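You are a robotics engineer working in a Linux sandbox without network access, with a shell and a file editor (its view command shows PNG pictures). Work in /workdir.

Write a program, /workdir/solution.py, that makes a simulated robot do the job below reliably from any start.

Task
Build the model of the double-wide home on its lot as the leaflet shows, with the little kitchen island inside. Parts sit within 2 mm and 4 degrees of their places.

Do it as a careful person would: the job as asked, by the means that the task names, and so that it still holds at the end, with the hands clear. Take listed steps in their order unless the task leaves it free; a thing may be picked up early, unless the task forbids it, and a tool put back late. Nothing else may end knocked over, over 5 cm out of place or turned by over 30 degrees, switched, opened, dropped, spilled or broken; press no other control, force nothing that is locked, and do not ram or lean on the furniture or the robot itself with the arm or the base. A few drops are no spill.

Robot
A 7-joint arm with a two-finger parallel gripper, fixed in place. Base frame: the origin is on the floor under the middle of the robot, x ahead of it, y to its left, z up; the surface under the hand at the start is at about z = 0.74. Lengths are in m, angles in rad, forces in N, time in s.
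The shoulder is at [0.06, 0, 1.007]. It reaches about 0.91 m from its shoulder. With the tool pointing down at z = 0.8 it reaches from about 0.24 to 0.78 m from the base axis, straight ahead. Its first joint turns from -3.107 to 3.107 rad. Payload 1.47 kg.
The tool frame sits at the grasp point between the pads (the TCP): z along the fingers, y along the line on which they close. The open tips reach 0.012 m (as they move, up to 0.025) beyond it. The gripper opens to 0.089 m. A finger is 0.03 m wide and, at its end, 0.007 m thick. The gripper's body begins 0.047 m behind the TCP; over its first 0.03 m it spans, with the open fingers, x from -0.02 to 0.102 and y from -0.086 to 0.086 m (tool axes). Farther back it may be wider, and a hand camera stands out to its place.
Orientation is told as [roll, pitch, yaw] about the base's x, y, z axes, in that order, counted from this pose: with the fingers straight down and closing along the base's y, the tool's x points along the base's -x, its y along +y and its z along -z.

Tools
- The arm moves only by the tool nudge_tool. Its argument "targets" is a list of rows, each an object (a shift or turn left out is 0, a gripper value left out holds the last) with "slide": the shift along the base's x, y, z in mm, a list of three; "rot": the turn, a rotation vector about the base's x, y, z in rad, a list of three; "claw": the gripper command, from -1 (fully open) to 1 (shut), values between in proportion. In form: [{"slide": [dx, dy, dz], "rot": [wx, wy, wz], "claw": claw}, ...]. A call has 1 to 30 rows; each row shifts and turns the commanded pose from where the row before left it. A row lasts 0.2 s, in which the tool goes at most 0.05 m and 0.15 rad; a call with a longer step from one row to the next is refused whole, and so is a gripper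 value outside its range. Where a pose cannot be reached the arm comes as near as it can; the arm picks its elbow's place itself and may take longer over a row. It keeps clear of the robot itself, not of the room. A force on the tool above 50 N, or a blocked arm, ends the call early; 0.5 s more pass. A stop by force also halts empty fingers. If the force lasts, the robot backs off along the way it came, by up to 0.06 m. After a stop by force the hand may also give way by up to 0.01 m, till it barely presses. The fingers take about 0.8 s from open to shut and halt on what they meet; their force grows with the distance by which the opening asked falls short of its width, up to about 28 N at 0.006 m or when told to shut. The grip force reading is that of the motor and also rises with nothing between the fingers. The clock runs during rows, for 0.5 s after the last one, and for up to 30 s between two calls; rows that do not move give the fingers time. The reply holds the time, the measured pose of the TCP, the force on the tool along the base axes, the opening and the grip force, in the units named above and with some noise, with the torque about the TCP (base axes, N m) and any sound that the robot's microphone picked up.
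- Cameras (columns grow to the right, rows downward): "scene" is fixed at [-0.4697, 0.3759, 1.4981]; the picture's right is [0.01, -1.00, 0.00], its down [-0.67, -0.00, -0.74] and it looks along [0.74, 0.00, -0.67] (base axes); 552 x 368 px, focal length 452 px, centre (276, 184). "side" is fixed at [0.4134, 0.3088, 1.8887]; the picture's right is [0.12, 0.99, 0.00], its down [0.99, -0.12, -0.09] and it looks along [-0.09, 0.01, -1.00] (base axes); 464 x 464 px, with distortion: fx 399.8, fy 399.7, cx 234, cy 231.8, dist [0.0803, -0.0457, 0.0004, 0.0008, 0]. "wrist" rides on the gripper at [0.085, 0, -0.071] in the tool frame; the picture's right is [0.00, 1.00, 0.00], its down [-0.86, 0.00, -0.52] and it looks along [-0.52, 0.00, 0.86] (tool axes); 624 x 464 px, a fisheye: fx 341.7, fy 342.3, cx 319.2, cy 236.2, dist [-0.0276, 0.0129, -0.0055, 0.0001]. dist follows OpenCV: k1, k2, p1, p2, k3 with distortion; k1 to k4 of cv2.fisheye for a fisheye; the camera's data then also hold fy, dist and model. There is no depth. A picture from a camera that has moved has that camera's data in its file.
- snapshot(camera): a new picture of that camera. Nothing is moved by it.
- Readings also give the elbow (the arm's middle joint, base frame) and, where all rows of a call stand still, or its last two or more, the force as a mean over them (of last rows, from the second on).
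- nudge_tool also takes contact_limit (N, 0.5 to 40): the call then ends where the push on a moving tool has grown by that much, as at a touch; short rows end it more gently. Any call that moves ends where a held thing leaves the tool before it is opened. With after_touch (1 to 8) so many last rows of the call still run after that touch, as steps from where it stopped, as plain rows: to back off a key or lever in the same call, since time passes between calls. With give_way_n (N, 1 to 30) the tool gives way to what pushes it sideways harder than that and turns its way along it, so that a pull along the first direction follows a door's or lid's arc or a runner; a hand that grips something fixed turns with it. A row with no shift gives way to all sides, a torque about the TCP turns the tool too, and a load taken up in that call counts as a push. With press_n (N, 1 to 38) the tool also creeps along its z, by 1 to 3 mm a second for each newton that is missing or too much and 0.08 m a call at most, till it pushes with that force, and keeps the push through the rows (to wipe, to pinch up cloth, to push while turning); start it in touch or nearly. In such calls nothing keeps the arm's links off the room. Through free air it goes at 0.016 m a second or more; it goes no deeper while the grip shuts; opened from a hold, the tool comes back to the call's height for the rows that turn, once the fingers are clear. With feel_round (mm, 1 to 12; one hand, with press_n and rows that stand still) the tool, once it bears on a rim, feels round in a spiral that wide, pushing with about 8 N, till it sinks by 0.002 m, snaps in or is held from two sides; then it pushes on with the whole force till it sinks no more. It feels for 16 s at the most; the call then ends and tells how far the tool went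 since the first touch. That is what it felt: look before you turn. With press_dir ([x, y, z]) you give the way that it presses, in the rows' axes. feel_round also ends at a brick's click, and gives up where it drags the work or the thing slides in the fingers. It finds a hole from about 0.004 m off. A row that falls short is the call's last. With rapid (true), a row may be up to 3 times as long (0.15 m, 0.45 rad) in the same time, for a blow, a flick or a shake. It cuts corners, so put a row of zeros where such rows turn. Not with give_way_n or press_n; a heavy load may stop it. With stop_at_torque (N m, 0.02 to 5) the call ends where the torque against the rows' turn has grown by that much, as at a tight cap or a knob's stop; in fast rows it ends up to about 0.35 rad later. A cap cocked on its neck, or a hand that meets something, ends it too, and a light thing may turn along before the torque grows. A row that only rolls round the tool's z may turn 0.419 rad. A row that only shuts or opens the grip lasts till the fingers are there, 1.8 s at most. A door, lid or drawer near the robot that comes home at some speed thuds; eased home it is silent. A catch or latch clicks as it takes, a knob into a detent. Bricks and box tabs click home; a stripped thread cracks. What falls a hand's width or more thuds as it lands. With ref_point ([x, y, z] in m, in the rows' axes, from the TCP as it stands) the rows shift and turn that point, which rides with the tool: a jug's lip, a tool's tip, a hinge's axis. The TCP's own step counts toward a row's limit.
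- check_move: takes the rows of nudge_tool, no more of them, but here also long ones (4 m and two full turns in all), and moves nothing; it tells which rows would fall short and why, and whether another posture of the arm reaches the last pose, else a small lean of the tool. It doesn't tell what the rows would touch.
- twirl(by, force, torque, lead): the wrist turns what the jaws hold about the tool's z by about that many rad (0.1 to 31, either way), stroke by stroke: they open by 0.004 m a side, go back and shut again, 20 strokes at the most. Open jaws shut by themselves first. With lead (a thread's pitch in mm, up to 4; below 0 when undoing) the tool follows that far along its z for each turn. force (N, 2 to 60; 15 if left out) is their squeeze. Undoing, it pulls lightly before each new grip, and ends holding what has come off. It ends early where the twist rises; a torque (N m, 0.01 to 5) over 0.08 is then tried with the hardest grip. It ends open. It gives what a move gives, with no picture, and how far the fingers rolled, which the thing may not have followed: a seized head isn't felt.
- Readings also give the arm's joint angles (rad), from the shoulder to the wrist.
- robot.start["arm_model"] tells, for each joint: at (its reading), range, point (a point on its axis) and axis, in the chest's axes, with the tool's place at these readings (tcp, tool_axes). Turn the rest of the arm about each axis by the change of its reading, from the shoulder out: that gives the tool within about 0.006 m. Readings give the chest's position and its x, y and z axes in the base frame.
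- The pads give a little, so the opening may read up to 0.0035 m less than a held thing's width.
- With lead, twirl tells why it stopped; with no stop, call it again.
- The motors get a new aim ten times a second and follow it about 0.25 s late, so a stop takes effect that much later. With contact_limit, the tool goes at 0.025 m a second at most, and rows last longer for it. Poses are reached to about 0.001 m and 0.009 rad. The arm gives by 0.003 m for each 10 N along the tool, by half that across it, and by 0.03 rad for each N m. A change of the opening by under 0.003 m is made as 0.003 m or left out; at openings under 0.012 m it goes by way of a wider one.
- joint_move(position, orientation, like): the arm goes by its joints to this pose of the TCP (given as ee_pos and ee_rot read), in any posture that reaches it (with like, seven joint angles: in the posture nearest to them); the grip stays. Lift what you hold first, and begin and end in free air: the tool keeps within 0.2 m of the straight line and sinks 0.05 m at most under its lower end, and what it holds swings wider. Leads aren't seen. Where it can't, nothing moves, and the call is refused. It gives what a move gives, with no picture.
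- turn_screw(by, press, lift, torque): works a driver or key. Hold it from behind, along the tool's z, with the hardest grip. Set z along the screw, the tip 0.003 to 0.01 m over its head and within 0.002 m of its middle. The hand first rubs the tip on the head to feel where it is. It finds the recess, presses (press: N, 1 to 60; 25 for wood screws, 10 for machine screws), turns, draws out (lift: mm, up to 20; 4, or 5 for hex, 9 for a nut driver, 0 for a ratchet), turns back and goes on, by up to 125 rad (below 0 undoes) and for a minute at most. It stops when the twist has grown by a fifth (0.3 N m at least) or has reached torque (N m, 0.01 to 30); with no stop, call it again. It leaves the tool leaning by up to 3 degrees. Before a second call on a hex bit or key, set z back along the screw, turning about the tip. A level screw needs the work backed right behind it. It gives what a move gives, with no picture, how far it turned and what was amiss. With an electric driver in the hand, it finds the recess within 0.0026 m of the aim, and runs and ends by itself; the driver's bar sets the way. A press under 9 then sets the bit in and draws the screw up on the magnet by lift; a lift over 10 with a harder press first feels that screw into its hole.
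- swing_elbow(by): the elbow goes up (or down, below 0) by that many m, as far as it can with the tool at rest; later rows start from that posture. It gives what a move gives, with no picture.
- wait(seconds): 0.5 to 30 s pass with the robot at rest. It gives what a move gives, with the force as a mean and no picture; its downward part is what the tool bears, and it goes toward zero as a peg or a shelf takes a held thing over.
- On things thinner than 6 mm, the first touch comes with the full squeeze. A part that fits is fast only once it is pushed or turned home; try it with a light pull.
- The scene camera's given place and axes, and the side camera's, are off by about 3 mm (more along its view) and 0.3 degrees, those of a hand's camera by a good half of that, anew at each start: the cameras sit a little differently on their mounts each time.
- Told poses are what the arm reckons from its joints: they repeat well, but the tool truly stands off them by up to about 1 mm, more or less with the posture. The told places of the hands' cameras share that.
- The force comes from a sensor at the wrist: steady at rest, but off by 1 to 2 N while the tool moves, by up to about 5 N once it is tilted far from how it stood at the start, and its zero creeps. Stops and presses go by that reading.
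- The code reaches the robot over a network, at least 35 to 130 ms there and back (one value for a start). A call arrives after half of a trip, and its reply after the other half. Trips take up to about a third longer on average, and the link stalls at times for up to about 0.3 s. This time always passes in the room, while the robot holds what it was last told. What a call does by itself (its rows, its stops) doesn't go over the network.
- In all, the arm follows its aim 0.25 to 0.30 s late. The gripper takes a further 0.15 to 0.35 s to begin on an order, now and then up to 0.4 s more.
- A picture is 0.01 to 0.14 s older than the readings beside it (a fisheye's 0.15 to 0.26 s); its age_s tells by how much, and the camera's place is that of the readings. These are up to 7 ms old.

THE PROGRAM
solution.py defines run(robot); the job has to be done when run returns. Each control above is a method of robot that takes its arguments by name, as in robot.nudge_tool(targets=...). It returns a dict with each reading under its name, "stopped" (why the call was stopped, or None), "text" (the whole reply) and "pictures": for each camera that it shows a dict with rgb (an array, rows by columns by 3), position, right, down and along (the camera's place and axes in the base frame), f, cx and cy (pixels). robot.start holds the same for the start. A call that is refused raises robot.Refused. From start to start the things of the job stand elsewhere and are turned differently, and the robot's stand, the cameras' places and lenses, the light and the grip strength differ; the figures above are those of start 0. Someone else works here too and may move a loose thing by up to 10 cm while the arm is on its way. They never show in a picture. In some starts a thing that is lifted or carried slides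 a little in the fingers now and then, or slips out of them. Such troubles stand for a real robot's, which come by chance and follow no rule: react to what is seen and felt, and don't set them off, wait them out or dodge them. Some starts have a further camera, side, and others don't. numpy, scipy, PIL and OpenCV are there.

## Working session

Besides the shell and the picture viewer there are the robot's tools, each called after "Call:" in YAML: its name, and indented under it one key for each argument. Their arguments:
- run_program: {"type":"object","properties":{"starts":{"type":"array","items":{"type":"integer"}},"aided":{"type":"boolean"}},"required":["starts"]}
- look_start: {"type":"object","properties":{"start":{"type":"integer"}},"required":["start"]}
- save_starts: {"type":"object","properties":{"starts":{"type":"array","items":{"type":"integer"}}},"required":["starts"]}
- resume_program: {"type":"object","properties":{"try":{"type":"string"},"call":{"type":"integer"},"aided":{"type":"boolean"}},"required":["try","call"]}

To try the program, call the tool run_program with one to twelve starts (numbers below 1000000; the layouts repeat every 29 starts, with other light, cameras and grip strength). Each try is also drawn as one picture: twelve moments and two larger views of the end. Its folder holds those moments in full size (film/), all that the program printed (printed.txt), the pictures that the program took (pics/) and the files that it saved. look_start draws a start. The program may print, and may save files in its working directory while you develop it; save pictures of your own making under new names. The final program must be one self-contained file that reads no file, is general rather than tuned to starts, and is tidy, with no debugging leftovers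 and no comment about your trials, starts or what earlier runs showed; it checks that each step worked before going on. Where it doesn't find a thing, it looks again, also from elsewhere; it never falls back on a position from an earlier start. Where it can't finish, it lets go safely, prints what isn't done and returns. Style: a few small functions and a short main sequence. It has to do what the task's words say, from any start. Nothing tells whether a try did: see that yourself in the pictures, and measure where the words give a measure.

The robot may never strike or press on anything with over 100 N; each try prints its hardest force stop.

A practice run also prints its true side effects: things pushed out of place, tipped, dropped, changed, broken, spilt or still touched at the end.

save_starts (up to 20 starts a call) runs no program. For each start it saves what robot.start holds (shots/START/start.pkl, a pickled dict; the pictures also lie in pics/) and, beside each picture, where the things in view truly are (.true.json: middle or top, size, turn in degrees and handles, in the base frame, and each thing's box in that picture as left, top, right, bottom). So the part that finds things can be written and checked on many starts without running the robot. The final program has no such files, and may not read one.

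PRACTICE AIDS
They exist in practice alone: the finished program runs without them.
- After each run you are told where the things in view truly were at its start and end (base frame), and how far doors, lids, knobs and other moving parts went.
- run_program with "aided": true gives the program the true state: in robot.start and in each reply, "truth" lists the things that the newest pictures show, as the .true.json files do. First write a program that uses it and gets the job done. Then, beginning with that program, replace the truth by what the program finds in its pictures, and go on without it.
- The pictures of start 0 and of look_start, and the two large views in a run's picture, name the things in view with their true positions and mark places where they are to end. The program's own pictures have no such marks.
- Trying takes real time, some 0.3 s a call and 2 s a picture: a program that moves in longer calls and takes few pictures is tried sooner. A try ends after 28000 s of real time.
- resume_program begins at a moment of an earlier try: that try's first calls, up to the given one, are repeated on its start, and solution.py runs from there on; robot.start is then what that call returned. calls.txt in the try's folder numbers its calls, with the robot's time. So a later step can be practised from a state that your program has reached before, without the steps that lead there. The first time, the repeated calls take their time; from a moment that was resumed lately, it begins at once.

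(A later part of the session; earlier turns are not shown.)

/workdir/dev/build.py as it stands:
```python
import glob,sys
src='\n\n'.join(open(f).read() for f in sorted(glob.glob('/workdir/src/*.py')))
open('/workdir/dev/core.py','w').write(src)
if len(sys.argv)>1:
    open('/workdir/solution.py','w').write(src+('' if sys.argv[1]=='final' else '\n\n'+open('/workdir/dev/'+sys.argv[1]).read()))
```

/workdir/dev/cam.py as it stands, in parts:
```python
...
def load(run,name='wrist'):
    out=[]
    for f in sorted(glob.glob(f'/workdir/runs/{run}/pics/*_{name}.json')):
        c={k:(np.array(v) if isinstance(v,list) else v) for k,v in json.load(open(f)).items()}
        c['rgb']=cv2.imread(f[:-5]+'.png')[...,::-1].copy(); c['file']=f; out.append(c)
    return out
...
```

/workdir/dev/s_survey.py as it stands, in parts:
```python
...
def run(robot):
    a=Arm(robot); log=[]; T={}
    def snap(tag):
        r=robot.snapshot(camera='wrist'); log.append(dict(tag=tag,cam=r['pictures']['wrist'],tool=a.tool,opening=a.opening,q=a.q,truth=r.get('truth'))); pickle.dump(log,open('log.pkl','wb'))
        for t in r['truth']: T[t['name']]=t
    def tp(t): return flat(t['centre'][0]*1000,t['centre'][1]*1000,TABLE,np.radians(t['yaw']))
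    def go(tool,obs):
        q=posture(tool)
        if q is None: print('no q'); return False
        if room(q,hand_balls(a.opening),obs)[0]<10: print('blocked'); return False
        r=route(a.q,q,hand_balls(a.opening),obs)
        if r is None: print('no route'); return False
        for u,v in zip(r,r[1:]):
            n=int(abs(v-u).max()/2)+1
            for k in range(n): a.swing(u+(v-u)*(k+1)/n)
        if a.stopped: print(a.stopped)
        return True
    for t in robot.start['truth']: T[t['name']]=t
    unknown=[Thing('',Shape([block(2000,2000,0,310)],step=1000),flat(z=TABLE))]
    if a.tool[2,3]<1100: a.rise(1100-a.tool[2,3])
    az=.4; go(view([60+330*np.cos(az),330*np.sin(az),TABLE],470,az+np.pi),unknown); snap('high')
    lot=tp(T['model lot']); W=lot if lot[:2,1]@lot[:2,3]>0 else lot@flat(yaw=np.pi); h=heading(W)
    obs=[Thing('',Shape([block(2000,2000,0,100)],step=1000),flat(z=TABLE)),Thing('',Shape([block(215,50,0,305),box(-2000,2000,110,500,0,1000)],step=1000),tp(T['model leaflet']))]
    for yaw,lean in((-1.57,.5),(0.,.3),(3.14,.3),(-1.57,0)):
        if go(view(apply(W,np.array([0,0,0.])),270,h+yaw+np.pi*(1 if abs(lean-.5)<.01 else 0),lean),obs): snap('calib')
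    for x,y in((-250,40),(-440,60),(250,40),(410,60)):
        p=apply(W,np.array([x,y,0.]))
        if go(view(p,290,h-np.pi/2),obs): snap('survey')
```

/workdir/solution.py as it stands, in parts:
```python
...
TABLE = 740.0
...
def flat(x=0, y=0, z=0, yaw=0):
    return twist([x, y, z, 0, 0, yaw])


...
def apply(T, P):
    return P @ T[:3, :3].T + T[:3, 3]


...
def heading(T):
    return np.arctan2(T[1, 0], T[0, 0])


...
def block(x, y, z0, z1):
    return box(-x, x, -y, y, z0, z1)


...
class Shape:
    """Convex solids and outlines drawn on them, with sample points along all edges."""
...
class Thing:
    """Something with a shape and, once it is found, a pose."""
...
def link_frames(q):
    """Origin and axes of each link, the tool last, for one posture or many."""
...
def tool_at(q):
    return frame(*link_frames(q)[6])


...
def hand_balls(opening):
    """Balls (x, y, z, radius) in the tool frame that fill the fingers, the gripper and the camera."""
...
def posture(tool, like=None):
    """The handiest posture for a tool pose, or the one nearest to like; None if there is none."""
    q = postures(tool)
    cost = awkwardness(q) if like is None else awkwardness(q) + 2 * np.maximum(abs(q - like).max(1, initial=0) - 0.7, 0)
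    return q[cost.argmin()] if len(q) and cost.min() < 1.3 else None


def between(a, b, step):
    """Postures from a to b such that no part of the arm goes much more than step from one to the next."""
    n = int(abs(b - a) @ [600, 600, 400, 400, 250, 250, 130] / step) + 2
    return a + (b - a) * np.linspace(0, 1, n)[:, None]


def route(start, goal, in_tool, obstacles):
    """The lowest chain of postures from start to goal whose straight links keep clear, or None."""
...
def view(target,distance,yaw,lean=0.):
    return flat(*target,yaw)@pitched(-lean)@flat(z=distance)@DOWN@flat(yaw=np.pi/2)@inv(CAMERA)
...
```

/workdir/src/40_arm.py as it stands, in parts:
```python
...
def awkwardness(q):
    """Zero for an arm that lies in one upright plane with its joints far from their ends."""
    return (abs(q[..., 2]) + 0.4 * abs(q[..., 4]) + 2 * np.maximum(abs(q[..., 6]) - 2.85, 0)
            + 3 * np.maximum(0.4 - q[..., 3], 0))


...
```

```bash
cd /workdir; python3 - <<'E'
s=open('src/40_arm.py').read()
s=s.replace("+ 3 * np.maximum(0.4 - q[..., 3], 0))","+ 3 * np.maximum(abs(q[..., 3] - 1.65) - 1.25, 0))")
open('src/40_arm.py','w').write(s)
E
sed -i 's/\[60+330\*np.cos(az),330\*np.sin(az),TABLE\],470,az+np.pi)/[60+350*np.cos(az),350*np.sin(az),TABLE],470,az+np.pi,.15)/' dev/s_survey.py; python3 dev/build.py s_survey.py
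```

```text
(no output)
```

Call:
run_program:
  starts: [29,30,33,36,41,43,50,55]
  aided: true

```text
start 29: the program ran to its end; ended at 41 s after 26 calls; force stops 0; side effects: none; picture: runs/010_start29/film.png
truly, at the start (base frame, m): model lot middle [0.356, 0.276, 0.755], turned -46.0 degrees; model chassis middle [0.207, 0.416, 0.746], turned 52.0 degrees; model chassis middle [0.149, 0.473, 0.746], turned 43.0 degrees; cream model section middle [0.085, 0.517, 0.76], turned 48.0 degrees; grey model section middle [0.033, 0.588, 0.76], turned 46.0 degrees; model island middle [0.157, 0.751, 0.746], turned -103.0 degrees; cooler roof middle [0.498, 0.121, 0.755], turned 50.0 degrees; chimney roof middle [0.565, 0.048, 0.758], turned 50.0 degrees; ridge cap middle [0.604, -0.025, 0.752], turned -126.0 degrees; model porch middle [0.223, 0.629, 0.748], turned -48.0 degrees; model stairway middle [0.159, 0.681, 0.746], turned 89.0 degrees; porch canopy middle [0.632, 0.237, 0.768], turned -134.0 degrees; model tree middle [0.721, 0.117, 0.778], turned -33.0 degrees; yard sign middle [0.68, 0.196, 0.758], turned -106.0 degrees; red double breaker middle [0.636, -0.191, 0.777], turned -45.0 degrees; green breaker middle [0.548, -0.261, 0.777], turned -45.0 degrees
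truly, at the end (base frame, m): model lot middle [0.356, 0.276, 0.755], turned -46.0 degrees; model chassis middle [0.207, 0.416, 0.746], turned 52.0 degrees; model chassis middle [0.149, 0.473, 0.746], turned 43.0 degrees; cream model section middle [0.085, 0.517, 0.76], turned 48.0 degrees; grey model section middle [0.033, 0.588, 0.76], turned 46.0 degrees; model island middle [0.157, 0.751, 0.746], turned -103.0 degrees; cooler roof middle [0.498, 0.121, 0.755], turned 50.0 degrees; chimney roof middle [0.565, 0.048, 0.758], turned 50.0 degrees; ridge cap middle [0.604, -0.025, 0.752], turned -126.0 degrees; model porch middle [0.223, 0.629, 0.748], turned -48.0 degrees; model stairway middle [0.159, 0.681, 0.746], turned 89.0 degrees; porch canopy middle [0.632, 0.237, 0.768], turned -134.0 degrees; model tree middle [0.721, 0.117, 0.778], turned -33.0 degrees; yard sign middle [0.68, 0.196, 0.758], turned -106.0 degrees; red double breaker middle [0.636, -0.191, 0.777], turned -45.0 degrees; green breaker middle [0.548, -0.261, 0.777], turned -45.0 degrees
truly, parts that move: wide window slides from 0 (shut) to 300 (open) mm: -0 at the start, -0 to -0 on the way, -0 at the end

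start 30: the program crashed; ended at 39 s after 25 calls; force stops 0; side effects: none; picture: runs/010_start30/film.png
truly, at the start (base frame, m): model lot middle [0.351, -0.064, 0.755], turned -83.0 degrees; model chassis middle [0.372, 0.151, 0.746], turned 0.0 degrees; model chassis middle [0.35, 0.23, 0.746], turned 0.0 degrees; cream model section middle [0.311, 0.306, 0.76], turned -180.0 degrees; grey model section middle [0.357, 0.397, 0.76], turned 0.0 degrees; model island middle [0.409, 0.463, 0.746], turned -81.0 degrees; cooler roof middle [0.409, -0.272, 0.755], turned -1.0 degrees; chimney roof middle [0.35, -0.356, 0.758], turned 0.0 degrees; ridge cap middle [0.358, -0.501, 0.752], turned 93.0 degrees; model porch middle [0.52, 0.407, 0.748], turned -59.0 degrees; model stairway middle [0.471, 0.323, 0.746], turned 127.0 degrees; porch canopy middle [0.48, -0.433, 0.768], turned -36.0 degrees; model tree middle [0.547, -0.44, 0.778], turned 90.0 degrees; yard sign middle [0.246, -0.423, 0.758], turned 150.0 degrees; model leaflet middle [0.54, 0.011, 0.89], turned -90.0 degrees; wide window middle [0.656, 0.0, 1.085], slid to -0.0 (shut 0.0, open 0.3)
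truly, at the end (base frame, m): model lot middle [0.351, -0.064, 0.755], turned -83.0 degrees; model chassis middle [0.372, 0.151, 0.746], turned 0.0 degrees; model chassis middle [0.35, 0.23, 0.746], turned 0.0 degrees; cream model section middle [0.311, 0.306, 0.76], turned -180.0 degrees; grey model section middle [0.357, 0.397, 0.76], turned 0.0 degrees; model island middle [0.409, 0.463, 0.746], turned -81.0 degrees; cooler roof middle [0.409, -0.272, 0.755], turned -1.0 degrees; chimney roof middle [0.35, -0.356, 0.758], turned 0.0 degrees; ridge cap middle [0.358, -0.501, 0.752], turned 93.0 degrees; model porch middle [0.52, 0.407, 0.748], turned -59.0 degrees; model stairway middle [0.471, 0.323, 0.746], turned 127.0 degrees; porch canopy middle [0.48, -0.433, 0.768], turned -36.0 degrees; model tree middle [0.547, -0.44, 0.778], turned 90.0 degrees; yard sign middle [0.246, -0.423, 0.758], turned 150.0 degrees; model leaflet middle [0.54, 0.011, 0.89], turned -90.0 degrees; wide window middle [0.656, 0.0, 1.085], slid to -0.0 (shut 0.0, open 0.3)
truly, parts that move: wide window slides from 0 (shut) to 300 (open) mm: -0 at the start, -0 to -0 on the way, -0 at the end
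Traceback (most recent call last):
  File "solution.py", line 468, in run
    if go(view(p,290,h-np.pi/2),obs): snap('survey')
       ~~^^^^^^^^^^^^^^^^^^^^^^^^^^^
  File "solution.py", line 455, in go
    for k in range(n): a.swing(u+(v-u)*(k+1)/n)
                       ~~~~~~~^^^^^^^^^^^^^^^^^
  File "solution.py", line 418, in swing
    self.note(self.robot.joint_move(position=(tool[:3, 3] / 1000).tolist(), orientation=angles.tolist(), like=q.tolist()))
              ~~~~~~~~~~~~~~~~~~~~~^^^^^^^^^^^^^^^^^^^^^^^^^^^^^^^^^^^^^^^^^^^^^^^^^^^^^^^^^^^^^^^^^^^^^^^^^^^^^^^^^^^^^^
Refused: it found no way there; nothing moved

start 33: the program crashed; ended at 1 s after 2 calls; force stops 0; side effects: none; picture: runs/010_start33/film.png
truly, at the start (base frame, m): model lot middle [0.449, 0.048, 0.755], turned -84.0 degrees; model chassis middle [0.434, 0.259, 0.746], turned 1.0 degrees; model chassis middle [0.449, 0.364, 0.746], turned -8.0 degrees; cream model section middle [0.361, 0.521, 0.76], turned -95.0 degrees; grey model section middle [0.472, 0.565, 0.76], turned 96.0 degrees; model island middle [0.66, 0.538, 0.746], turned 142.0 degrees; cooler roof middle [0.459, -0.16, 0.755], turned 2.0 degrees; chimney roof middle [0.43, -0.247, 0.758], turned 4.0 degrees; ridge cap middle [0.422, -0.35, 0.752], turned 10.0 degrees; model porch middle [0.613, 0.41, 0.748], turned -122.0 degrees; model stairway middle [0.56, 0.486, 0.746], turned -3.0 degrees; porch canopy middle [0.646, -0.173, 0.768], turned -92.0 degrees; model tree middle [0.585, -0.288, 0.778], turned -77.0 degrees; yard sign middle [0.608, -0.228, 0.758], turned -1.0 degrees; model leaflet middle [0.639, 0.098, 0.89], turned -90.0 degrees; wide window middle [0.756, 0.1, 1.085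], slid to -0.0 (shut 0.0, open 0.3)
truly, at the end (base frame, m): model lot middle [0.449, 0.048, 0.755], turned -84.0 degrees; model chassis middle [0.434, 0.259, 0.746], turned 1.0 degrees; model chassis middle [0.449, 0.364, 0.746], turned -8.0 degrees; cream model section middle [0.361, 0.521, 0.76], turned -95.0 degrees; grey model section middle [0.472, 0.565, 0.76], turned 96.0 degrees; model island middle [0.66, 0.538, 0.746], turned 142.0 degrees; cooler roof middle [0.459, -0.16, 0.755], turned 2.0 degrees; chimney roof middle [0.43, -0.247, 0.758], turned 4.0 degrees; ridge cap middle [0.422, -0.35, 0.752], turned 10.0 degrees; model porch middle [0.613, 0.41, 0.748], turned -122.0 degrees; model stairway middle [0.56, 0.486, 0.746], turned -3.0 degrees; porch canopy middle [0.646, -0.173, 0.768], turned -92.0 degrees; model tree middle [0.585, -0.288, 0.778], turned -77.0 degrees; yard sign middle [0.608, -0.228, 0.758], turned -1.0 degrees; model leaflet middle [0.639, 0.098, 0.89], turned -90.0 degrees; wide window middle [0.756, 0.1, 1.085], slid to -0.0 (shut 0.0, open 0.3)
truly, parts that move: wide window slides from 0 (shut) to 300 (open) mm: -0 at the start, -0 to -0 on the way, -0 at the end
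Traceback (most recent call last):
  File "solution.py", line 461, in run
    az=.4; go(view([60+350*np.cos(az),350*np.sin(az),TABLE],470,az+np.pi,.15),unknown); snap('high')
           ~~^^^^^^^^^^^^^^^^^^^^^^^^^^^^^^^^^^^^^^^^^^^^^^^^^^^^^^^^^^^^^^^^^^^^^^^^^
  File "solution.py", line 455, in go
    for k in range(n): a.swing(u+(v-u)*(k+1)/n)
                       ~~~~~~~^^^^^^^^^^^^^^^^^
  File "solution.py", line 418, in swing
    self.note(self.robot.joint_move(position=(tool[:3, 3] / 1000).tolist(), orientation=angles.tolist(), like=q.tolist()))
              ~~~~~~~~~~~~~~~~~~~~~^^^^^^^^^^^^^^^^^^^^^^^^^^^^^^^^^^^^^^^^^^^^^^^^^^^^^^^^^^^^^^^^^^^^^^^^^^^^^^^^^^^^^^
Refused: it found no way there; nothing moved

start 36: the program ran to its end; ended at 41 s after 27 calls; force stops 0; side effects: none; picture: runs/010_start36/film.png
truly, at the start (base frame, m): model lot middle [0.334, 0.038, 0.755], turned -93.0 degrees; model chassis middle [0.327, 0.235, 0.746], turned 0.0 degrees; model chassis middle [0.336, 0.319, 0.746], turned -7.0 degrees; cream model section middle [0.371, 0.424, 0.76], turned 0.0 degrees; grey model section middle [0.343, 0.501, 0.76], turned -1.0 degrees; model island middle [0.509, 0.531, 0.746], turned -86.0 degrees; cooler roof middle [0.338, -0.166, 0.755], turned 2.0 degrees; chimney roof middle [0.35, -0.256, 0.758], turned 0.0 degrees; ridge cap middle [0.301, -0.4, 0.752], turned -93.0 degrees; model porch middle [0.529, 0.41, 0.748], turned -171.0 degrees; model stairway middle [0.375, 0.563, 0.746], turned 25.0 degrees; porch canopy middle [0.539, -0.224, 0.768], turned 98.0 degrees; model tree middle [0.468, -0.376, 0.778], turned -72.0 degrees; yard sign middle [0.367, -0.362, 0.758], turned -61.0 degrees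; model leaflet middle [0.532, 0.103, 0.89], turned -88.0 degrees; wide window middle [0.656, 0.1, 1.085], slid to -0.0 (shut 0.0, open 0.3)
truly, at the end (base frame, m): model lot middle [0.334, 0.038, 0.755], turned -93.0 degrees; model chassis middle [0.327, 0.235, 0.746], turned 0.0 degrees; model chassis middle [0.336, 0.319, 0.746], turned -7.0 degrees; cream model section middle [0.371, 0.424, 0.76], turned 0.0 degrees; grey model section middle [0.343, 0.501, 0.76], turned -1.0 degrees; model island middle [0.509, 0.531, 0.746], turned -86.0 degrees; cooler roof middle [0.338, -0.166, 0.755], turned 2.0 degrees; chimney roof middle [0.35, -0.256, 0.758], turned 0.0 degrees; ridge cap middle [0.301, -0.4, 0.752], turned -93.0 degrees; model porch middle [0.529, 0.41, 0.748], turned -171.0 degrees; model stairway middle [0.375, 0.563, 0.746], turned 25.0 degrees; porch canopy middle [0.539, -0.224, 0.768], turned 98.0 degrees; model tree middle [0.468, -0.376, 0.778], turned -72.0 degrees; yard sign middle [0.367, -0.362, 0.758], turned -61.0 degrees; red double breaker middle [0.215, -0.485, 0.777], turned -90.0 degrees; blue breaker middle [0.215, -0.554, 0.777], turned -90.0 degrees
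truly, parts that move: wide window slides from 0 (shut) to 300 (open) mm: -0 at the start, -0 to -0 on the way, -0 at the end

start 41: the program ran to its end; ended at 38 s after 25 calls; force stops 0; side effects: none; picture: runs/010_start41/film.png
truly, at the start (base frame, m): model lot middle [0.303, 0.308, 0.755], turned 142.0 degrees; model chassis middle [0.147, 0.45, 0.746], turned 47.0 degrees; model chassis middle [0.095, 0.501, 0.746], turned 45.0 degrees; cream model section middle [0.061, 0.574, 0.76], turned 41.0 degrees; grey model section middle [-0.048, 0.694, 0.76], turned 151.0 degrees; model island middle [0.06, 0.73, 0.746], turned 103.0 degrees; cooler roof middle [0.474, 0.177, 0.755], turned 41.0 degrees; chimney roof middle [0.55, 0.116, 0.758], turned 50.0 degrees; ridge cap middle [0.591, 0.018, 0.752], turned -117.0 degrees; model porch middle [0.228, 0.668, 0.748], turned -15.0 degrees; model stairway middle [0.176, 0.733, 0.746], turned -161.0 degrees; porch canopy middle [0.585, 0.272, 0.768], turned -48.0 degrees; model tree middle [0.68, 0.218, 0.778], turned -70.0 degrees; yard sign middle [0.729, 0.17, 0.758], turned 111.0 degrees; model leaflet middle [0.422, 0.481, 0.89], turned -45.0 degrees; wide window middle [0.499, 0.57, 1.085], slid to -0.0 (shut 0.0, open 0.3)
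truly, at the end (base frame, m): model lot middle [0.303, 0.308, 0.755], turned 142.0 degrees; model chassis middle [0.147, 0.45, 0.746], turned 47.0 degrees; model chassis middle [0.095, 0.501, 0.746], turned 45.0 degrees; cream model section middle [0.061, 0.574, 0.76], turned 41.0 degrees; grey model section middle [-0.048, 0.694, 0.76], turned 151.0 degrees; model island middle [0.06, 0.73, 0.746], turned 103.0 degrees; cooler roof middle [0.474, 0.177, 0.755], turned 41.0 degrees; chimney roof middle [0.55, 0.116, 0.758], turned 50.0 degrees; ridge cap middle [0.591, 0.018, 0.752], turned -117.0 degrees; model porch middle [0.228, 0.668, 0.748], turned -15.0 degrees; model stairway middle [0.176, 0.733, 0.746], turned -161.0 degrees; porch canopy middle [0.585, 0.272, 0.768], turned -48.0 degrees; model tree middle [0.68, 0.218, 0.778], turned -70.0 degrees; yard sign middle [0.729, 0.17, 0.758], turned 111.0 degrees; red double breaker middle [0.601, -0.156, 0.777], turned -45.0 degrees; green breaker middle [0.513, -0.226, 0.777], turned -45.0 degrees
truly, parts that move: wide window slides from 0 (shut) to 300 (open) mm: -0 at the start, -0 to -0 on the way, -0 at the end

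start 43: the program ran to its end; ended at 46 s after 28 calls; force stops 0; side effects: none; picture: runs/010_start43/film.png
truly, at the start (base frame, m): model lot middle [0.384, 0.005, 0.755], turned -92.0 degrees; model chassis middle [0.378, 0.204, 0.746], turned -5.0 degrees; model chassis middle [0.4, 0.28, 0.746], turned 0.0 degrees; cream model section middle [0.411, 0.355, 0.76], turned 3.0 degrees; grey model section middle [0.382, 0.504, 0.76], turned -14.0 degrees; model island middle [0.52, 0.423, 0.746], turned -178.0 degrees; cooler roof middle [0.405, -0.203, 0.755], turned -1.0 degrees; chimney roof middle [0.39, -0.293, 0.758], turned -173.0 degrees; ridge cap middle [0.422, -0.367, 0.752], turned 0.0 degrees; model porch middle [0.577, 0.335, 0.748], turned -94.0 degrees; model stairway middle [0.348, 0.417, 0.746], turned 174.0 degrees; porch canopy middle [0.556, -0.271, 0.768], turned -72.0 degrees; model tree middle [0.567, -0.353, 0.778], turned -29.0 degrees; yard sign middle [0.365, -0.417, 0.758], turned 152.0 degrees; model leaflet middle [0.589, 0.042, 0.89], turned -90.0 degrees; wide window middle [0.706, 0.05, 1.085], slid to -0.0 (shut 0.0, open 0.3)
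truly, at the end (base frame, m): model lot middle [0.384, 0.005, 0.755], turned -92.0 degrees; model chassis middle [0.378, 0.204, 0.746], turned -5.0 degrees; model chassis middle [0.4, 0.28, 0.746], turned 0.0 degrees; cream model section middle [0.411, 0.355, 0.76], turned 3.0 degrees; grey model section middle [0.382, 0.504, 0.76], turned -14.0 degrees; model island middle [0.52, 0.423, 0.746], turned -178.0 degrees; cooler roof middle [0.405, -0.203, 0.755], turned -1.0 degrees; chimney roof middle [0.39, -0.293, 0.758], turned -173.0 degrees; ridge cap middle [0.422, -0.367, 0.752], turned 0.0 degrees; model porch middle [0.577, 0.335, 0.748], turned -94.0 degrees; model stairway middle [0.348, 0.417, 0.746], turned 174.0 degrees; porch canopy middle [0.556, -0.271, 0.768], turned -72.0 degrees; model tree middle [0.567, -0.353, 0.778], turned -29.0 degrees; yard sign middle [0.365, -0.417, 0.758], turned 152.0 degrees; red double breaker middle [0.265, -0.535, 0.777], turned -90.0 degrees; blue breaker middle [0.265, -0.604, 0.777], turned -90.0 degrees
truly, parts that move: wide window slides from 0 (shut) to 300 (open) mm: -0 at the start, -0 to -0 on the way, -0 at the end

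start 50: the program ran to its end; ended at 37 s after 24 calls; force stops 0; side effects: none; picture: runs/010_start50/film.png
truly, at the start (base frame, m): model lot middle [0.38, 0.247, 0.755], turned -53.0 degrees; model chassis middle [0.22, 0.369, 0.746], turned 45.0 degrees; model chassis middle [0.213, 0.45, 0.746], turned 46.0 degrees; cream model section middle [0.129, 0.492, 0.76], turned 40.0 degrees; grey model section middle [0.082, 0.573, 0.76], turned 44.0 degrees; model island middle [-0.033, 0.55, 0.746], turned -91.0 degrees; cooler roof middle [0.534, 0.072, 0.755], turned 45.0 degrees; chimney roof middle [0.619, 0.034, 0.758], turned 49.0 degrees; ridge cap middle [0.655, -0.029, 0.752], turned 47.0 degrees; model porch middle [0.188, 0.677, 0.748], turned -49.0 degrees; model stairway middle [0.313, 0.568, 0.746], turned 86.0 degrees; porch canopy middle [0.725, 0.179, 0.768], turned 77.0 degrees; model tree middle [0.685, -0.064, 0.778], turned 132.0 degrees; yard sign middle [0.79, 0.084, 0.758], turned 163.0 degrees; model leaflet middle [0.504, 0.4, 0.89], turned -45.0 degrees; wide window middle [0.57, 0.499, 1.085], slid to -0.0 (shut 0.0, open 0.3)
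truly, at the end (base frame, m): model lot middle [0.38, 0.247, 0.755], turned -53.0 degrees; model chassis middle [0.22, 0.369, 0.746], turned 45.0 degrees; model chassis middle [0.213, 0.45, 0.746], turned 46.0 degrees; cream model section middle [0.129, 0.492, 0.76], turned 40.0 degrees; grey model section middle [0.082, 0.573, 0.76], turned 44.0 degrees; model island middle [-0.033, 0.55, 0.746], turned -91.0 degrees; cooler roof middle [0.534, 0.072, 0.755], turned 45.0 degrees; chimney roof middle [0.619, 0.034, 0.758], turned 49.0 degrees; ridge cap middle [0.655, -0.029, 0.752], turned 47.0 degrees; model porch middle [0.188, 0.677, 0.748], turned -49.0 degrees; model stairway middle [0.313, 0.568, 0.746], turned 86.0 degrees; porch canopy middle [0.725, 0.179, 0.768], turned 77.0 degrees; model tree middle [0.685, -0.064, 0.778], turned 132.0 degrees; yard sign middle [0.79, 0.084, 0.758], turned 163.0 degrees; red double breaker middle [0.672, -0.226, 0.777], turned -45.0 degrees; blue breaker middle [0.721, -0.275, 0.777], turned -45.0 degrees
truly, parts that move: wide window slides from 0 (shut) to 300 (open) mm: -0 at the start, -0 to -0 on the way, -0 at the end

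start 55: the program ran to its end; ended at 34 s after 23 calls; force stops 0; side effects: none; picture: runs/010_start55/film.png
truly, at the start (base frame, m): model lot middle [0.311, 0.304, 0.755], turned -42.0 degrees; model chassis middle [0.146, 0.445, 0.746], turned 48.0 degrees; model chassis middle [0.115, 0.516, 0.746], turned 42.0 degrees; cream model section middle [0.05, 0.57, 0.76], turned 51.0 degrees; grey model section middle [-0.031, 0.721, 0.76], turned 122.0 degrees; model island middle [0.175, 0.755, 0.746], turned 171.0 degrees; cooler roof middle [0.454, 0.159, 0.755], turned 41.0 degrees; chimney roof middle [0.549, 0.074, 0.758], turned 48.0 degrees; ridge cap middle [0.63, 0.03, 0.752], turned -147.0 degrees; model porch middle [0.152, 0.682, 0.748], turned -115.0 degrees; model stairway middle [0.105, 0.761, 0.746], turned -63.0 degrees; porch canopy middle [0.6, 0.318, 0.768], turned -37.0 degrees; model tree middle [0.622, 0.244, 0.778], turned -46.0 degrees; yard sign middle [0.654, 0.178, 0.758], turned -115.0 degrees; model leaflet middle [0.392, 0.498, 0.89], turned -44.0 degrees; wide window middle [0.499, 0.57, 1.085], slid to -0.0 (shut 0.0, open 0.3)
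truly, at the end (base frame, m): model lot middle [0.311, 0.304, 0.755], turned -42.0 degrees; model chassis middle [0.146, 0.445, 0.746], turned 48.0 degrees; model chassis middle [0.115, 0.516, 0.746], turned 42.0 degrees; cream model section middle [0.05, 0.57, 0.76], turned 51.0 degrees; grey model section middle [-0.031, 0.721, 0.76], turned 122.0 degrees; model island middle [0.175, 0.755, 0.746], turned 171.0 degrees; cooler roof middle [0.454, 0.159, 0.755], turned 41.0 degrees; chimney roof middle [0.549, 0.074, 0.758], turned 48.0 degrees; ridge cap middle [0.63, 0.03, 0.752], turned -147.0 degrees; model porch middle [0.152, 0.682, 0.748], turned -115.0 degrees; model stairway middle [0.105, 0.761, 0.746], turned -63.0 degrees; porch canopy middle [0.6, 0.318, 0.768], turned -37.0 degrees; model tree middle [0.622, 0.244, 0.778], turned -46.0 degrees; yard sign middle [0.654, 0.178, 0.758], turned -115.0 degrees; red double breaker middle [0.601, -0.156, 0.777], turned -45.0 degrees; blue breaker middle [0.65, -0.204, 0.777], turned -45.0 degrees
truly, parts that move: wide window slides from 0 (shut) to 300 (open) mm: -0 at the start, -0 to -0 on the way, -0 at the end
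```

```bash
cd /workdir; cat runs/010_start33/calls.txt; tail -4 runs/010_start30/calls.txt; ls runs/010_start33 runs/010_start33/pics; python3 - <<'E'
import sys,time,pickle; sys.path.insert(0,'.')
from solution import *
np.set_printoptions(suppress=True,precision=2,linewidth=150)
az=.4; T=view([60+350*np.cos(az),350*np.sin(az),TABLE],470,az+np.pi,.15); q=posture(T); print(q)
unknown=[Thing('',Shape([block(2000,2000,0,310)],step=1000),flat(z=TABLE))]
for s in (33,29,30,36):
    d=pickle.load(open(f'shots/{s}/start.pkl','rb')); q0=np.array(d['joint angles']); t=tool_at(q0); q0=posture(flat(z=1100-t[2,3])@t,q0) if s!=33 else q0
    print(s,d['joint angles'],d['ee_pos'])
    if q0 is None: continue
    r=route(q0,q,hand_balls(88),unknown); print(r); 
    if r is not None: print(link_frames(between(r[0],r[1],200))[6][0].T)
L=pickle.load(open('runs/010_start30/log.pkl','rb'))
for l in L: print(l['tag'],l['q'],l['tool'][:3,3])
lot=flat(351,-64,740,np.radians(-83)); T=view(apply(lot,np.array([410,60,0.])),290,heading(lot)-np.pi/2); print(posture(T),T[:3,3])
E
```

```text
1 1.2 s nudge_tool
21 34.4 s joint_move
22 34.5 s snapshot
23 36.4 s joint_move
24 39.0 s joint_move
runs/010_start33:
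calls.txt
film
film.png
pics
printed.txt
solution.py

runs/010_start33/pics:
000_scene.json
000_scene.png
000_side.json
000_side.png
000_wrist.json
000_wrist.png
[ 0.38 -0.69  0.01  2.37  0.01  1.07 -0.01]
33 [-1.663, -0.82, 1.068, 2.042, 0.688, 1.573, 2.367] [0.4589, -0.0645, 1.0401]
[[-1.66 -0.82  1.07  2.04  0.69  1.57  2.37]
 [ 0.38 -0.69  0.01  2.37  0.01  1.07 -0.01]]
[[ 458.6   453.81  447.88  441.25  434.42  427.83  421.85  416.75  412.64  409.46  407.01  404.91  402.65  399.62]
 [ -64.31  -43.37  -24.04   -6.39    9.65   24.27   37.82   50.75   63.59   76.87   91.11  106.78  124.21  143.59]
 [1039.5  1057.51 1074.02 1088.74 1101.43 1111.89 1119.97 1125.56 1128.63 1129.16 1127.19 1122.8  1116.08 1107.18]]
29 [1.306, -0.85, -0.78, 2.171, -0.559, 1.639, -2.457] [0.3904, 0.031, 1.0705]
[[ 0.61 -0.53 -0.37  2.11 -0.19  1.53 -2.85]
 [ 0.38 -0.69  0.01  2.37  0.01  1.07 -0.01]]
[[ 390.53  393.69  396.02  397.63  398.66  399.28  399.62]
 [  31.18   52.02   72.26   91.71  110.2   127.54  143.59]
 [1100.   1101.22 1102.72 1104.27 1105.65 1106.67 1107.18]]
30 [0.752, 0.042, 0.028, 1.653, -0.002, 1.447, -2.361] [0.4083, 0.3443, 1.0853]
[[ 0.99  0.05 -0.22  1.6   0.01  1.49 -2.37]
 [ 0.38 -0.69  0.01  2.37  0.01  1.07 -0.01]]
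[[ 408.84  414.49  417.82  419.08  418.56  416.56  413.37  409.3   404.64  399.62]
 [ 344.28  319.58  295.3   271.57  248.51  226.18  204.59  183.7   163.42  143.59]
 [1100.   1106.13 1111.13 1114.9  1117.34 1118.36 1117.89 1115.87 1112.3  1107.18]]
36 [0.958, -0.164, 0.012, 1.958, 0.002, 1.347, -2.169] [0.3024, 0.3563, 1.0579]
[[ 0.95 -0.16  0.02  1.83  0.    1.47 -2.17]
 [ 0.38 -0.69  0.01  2.37  0.01  1.07 -0.01]]
[[ 303.4   325.96  345.56  362.16  375.79  386.5   394.4   399.62]
 [ 356.01  328.25  299.05  268.77  237.78  206.39  174.9   143.59]
 [1100.   1103.86 1106.77 1108.72 1109.73 1109.8  1108.94 1107.18]]
high [ 0.37 -0.69  0.02  2.37  0.02  1.07 -0.01] [ 399.5  143.5 1107.1]
calib [-0.32 -0.68  0.05  2.81  0.02  1.06  2.74] [303.4 -69.6 902.8]
calib [-0.33 -0.46  0.    2.65  0.25  1.08 -2.15] [349.4 -49.8 909.1]
calib [-0.14 -0.57  0.03  2.76 -0.29  0.92  1.51] [352.7 -78.3 909.1]
calib [-0.87 -0.5   0.01  2.81 -2.36 -0.67  1.57] [314.7 -68.7 906.2]
survey [ 0.71 -0.81  0.03  2.99 -0.54  0.57  1.01] [323.7 184.4 925.6]
survey [ 1.14 -0.15 -0.03  2.44 -0.77  0.68  1.56] [321.2 374.7 925.6]
[-1.02  0.32 -0.04  1.85  0.69  0.87 -1.61] [ 424.44 -468.06  925.86]
```

```bash
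cd /workdir; ls; ls src dev runs; cat src/00_head.py src/10_geometry.py
```

```text
dev
pics
runs
shots
solution.py
src
start0
view
dev:
__pycache__
arm.py
arm2.py
build.py
cam.py
core.py
f1.py
f2.py
f3.py
fit2.py
fitdim.py
he11.npy
kin.py
leaf.py
models.py
ov.py
q.py
rect.py
s_survey.py
s_under.py
show.py
t1.py
t2.py
t3.py
tr.py
vis.py

runs:
003_start9
004_start9
005_start11
006_start11
007_start14
007_start21
007_start24
008_start14
008_start21
008_start24
009_start14
010_start29
010_start30
010_start33
010_start36
010_start41
010_start43
010_start50
010_start55

src:
00_head.py
10_geometry.py
20_kit.py
40_arm.py
"""Builds the model of the double-wide home on its lot, in the order of the leaflet.

Every part is known by its shape and is found and measured by its edges in the wrist camera's
pictures. Lengths are in mm, and poses are 4x4 matrices in the base frame unless said otherwise.
"""
import heapq
import itertools

import cv2
import numpy as np
from numpy.linalg import inv, norm
from scipy.spatial import ConvexHull
from scipy.spatial.transform import Rotation

TABLE = 740.0


class Failed(Exception):
    """A step did not work out."""
# ---------------------------------------------------------------- geometry

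def frame(p=(0, 0, 0), R=np.eye(3)):
    T = np.eye(4)
    T[:3, :3], T[:3, 3] = R, p
    return T


def twist(v):
    """The pose given by a shift and a rotation vector."""
    return frame(v[:3], Rotation.from_rotvec(v[3:]).as_matrix())


def untwist(T):
    return np.r_[T[:3, 3], Rotation.from_matrix(T[:3, :3]).as_rotvec()]


def flat(x=0, y=0, z=0, yaw=0):
    return twist([x, y, z, 0, 0, yaw])


def pitched(angle):
    return twist([0, 0, 0, 0, angle, 0])


def apply(T, P):
    return P @ T[:3, :3].T + T[:3, 3]


def unit(v):
    return v / (norm(v, axis=-1, keepdims=True) + 1e-12)


def heading(T):
    return np.arctan2(T[1, 0], T[0, 0])


def box(x0, x1, y0, y1, z0, z1):
    return np.array(list(itertools.product((x0, x1), (y0, y1), (z0, z1))), float)


def block(x, y, z0, z1):
    return box(-x, x, -y, y, z0, z1)


def bar(x0, x1, *section):
    """A bar along x with the given (y, z) cross-section."""
    return np.array([(x, y, z) for x in (x0, x1) for y, z in section], float)


def ring(x, y, z, r):
    a = np.arange(20) * np.pi / 10
    return np.stack([x + r * np.cos(a), y + r * np.sin(a), np.full(20, z)], 1)


def lathe(x, y, *profile):
    """An upright round body with the given (z, radius) profile."""
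    return np.vstack([ring(x, y, z, r) for z, r in profile])


def outline(z, *corners):
    return np.array([(x, y, z) for x, y in corners], float)


class Solid:
    """The convex body round some corners."""

    def __init__(self, corners):
        hull = ConvexHull(corners)
        faces = hull.equations
        self.planes = faces[np.unique(faces.round(4) + 0.0, axis=0, return_index=True)[1]]
        self.low, self.high, self.middle = corners.min(0), corners.max(0), corners.mean(0)
        self.radius = norm(corners - self.middle, axis=1).max()
        self.edges = [(corners[tri[k - 1]], corners[tri[k - 2]], faces[f, :3], faces[beside[k], :3])
                      for f, (tri, beside) in enumerate(zip(hull.simplices, hull.neighbors)) for k in range(3)
                      if beside[k] > f and faces[f, :3] @ faces[beside[k], :3] < 0.9995]

    def distance(self, P):
        """How far the points are outside, at least."""
        by_planes = (P @ self.planes[:, :3].T + self.planes[:, 3]).max(-1)
        by_box = norm(P - P.clip(self.low, self.high), axis=-1)
        return np.where(by_box > 0, np.maximum(by_planes, by_box), by_planes)

    def hides(self, P, eye, shrink):
        """Which of the lines from the points to the eye pass through the body."""
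        hidden = norm(np.cross(unit(P - eye), self.middle - eye), axis=1) < self.radius - shrink
        start = P[hidden] @ self.planes[:, :3].T + self.planes[:, 3] + shrink
        rate = (eye - P[hidden]) @ self.planes[:, :3].T + 1e-9
        cross = -start / rate
        hidden[hidden] = np.where(rate < 0, cross, 0).max(1, initial=0) < np.where(rate > 0, cross, 1).min(1, initial=1)
        return hidden


class Shape:
    """Convex solids and outlines drawn on them, with sample points along all edges."""

    def __init__(self, solids, outlines=(), step=2.0):
        self.solids = [Solid(corners) for corners in solids]
        self.corners = np.vstack(solids)
        self.low, self.high = self.corners.min(0), self.corners.max(0)
        edges = [edge for solid in self.solids for edge in solid.edges]
        for line in outlines:
            normal = unit(np.cross(line, np.roll(line, -1, 0)).sum(0))
            edges += [(p, q, normal, normal) for p, q in zip(line, np.roll(line, -1, 0))]
        rows = []
        for p, q, a, b in edges:
            n = max(1, round(norm(q - p) / step))
            rows += [(p + (q - p) * (k + 0.5) / n, unit(q - p), a, b) for k in range(n)]
        P, D, a, b = np.moveaxis(np.array(rows), 1, 0)
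        cos = (a * b).sum(1, keepdims=True)
        sides = unit(a - cos * b) - b / 2, unit(b - cos * a) - a / 2, unit(a + b)
        filled = sum(self.distance(P + 0.2 * side) < 0 for side in sides)
        real = (cos[:, 0] > 0.9999) | (filled == 0) | (filled == 2)
        self.points, self.along, self.faces = P[real], D[real], np.stack([a, b])[:, real]
        self.hollow = (filled == 2)[real]
        self.round = ((cos > 0.9) & (cos < 0.9999))[real, 0]

    def distance(self, P):
        return np.min([solid.distance(P) for solid in self.solids], 0)

    def hides(self, P, eye, shrink=0.15):
        return np.any([solid.hides(P, eye, shrink) for solid in self.solids], 0)

    def seen_from(self, eye):
        """Which edge points show from there. Round surfaces show only their outline."""
        a, b = (unit(eye - self.points) * self.faces).sum(-1)
        seen = np.where(self.round, a * b < 0, (np.maximum(a, b) > 0.05) | self.hollow)
        seen[seen] = ~self.hides(self.points[seen], eye)
        return seen
```

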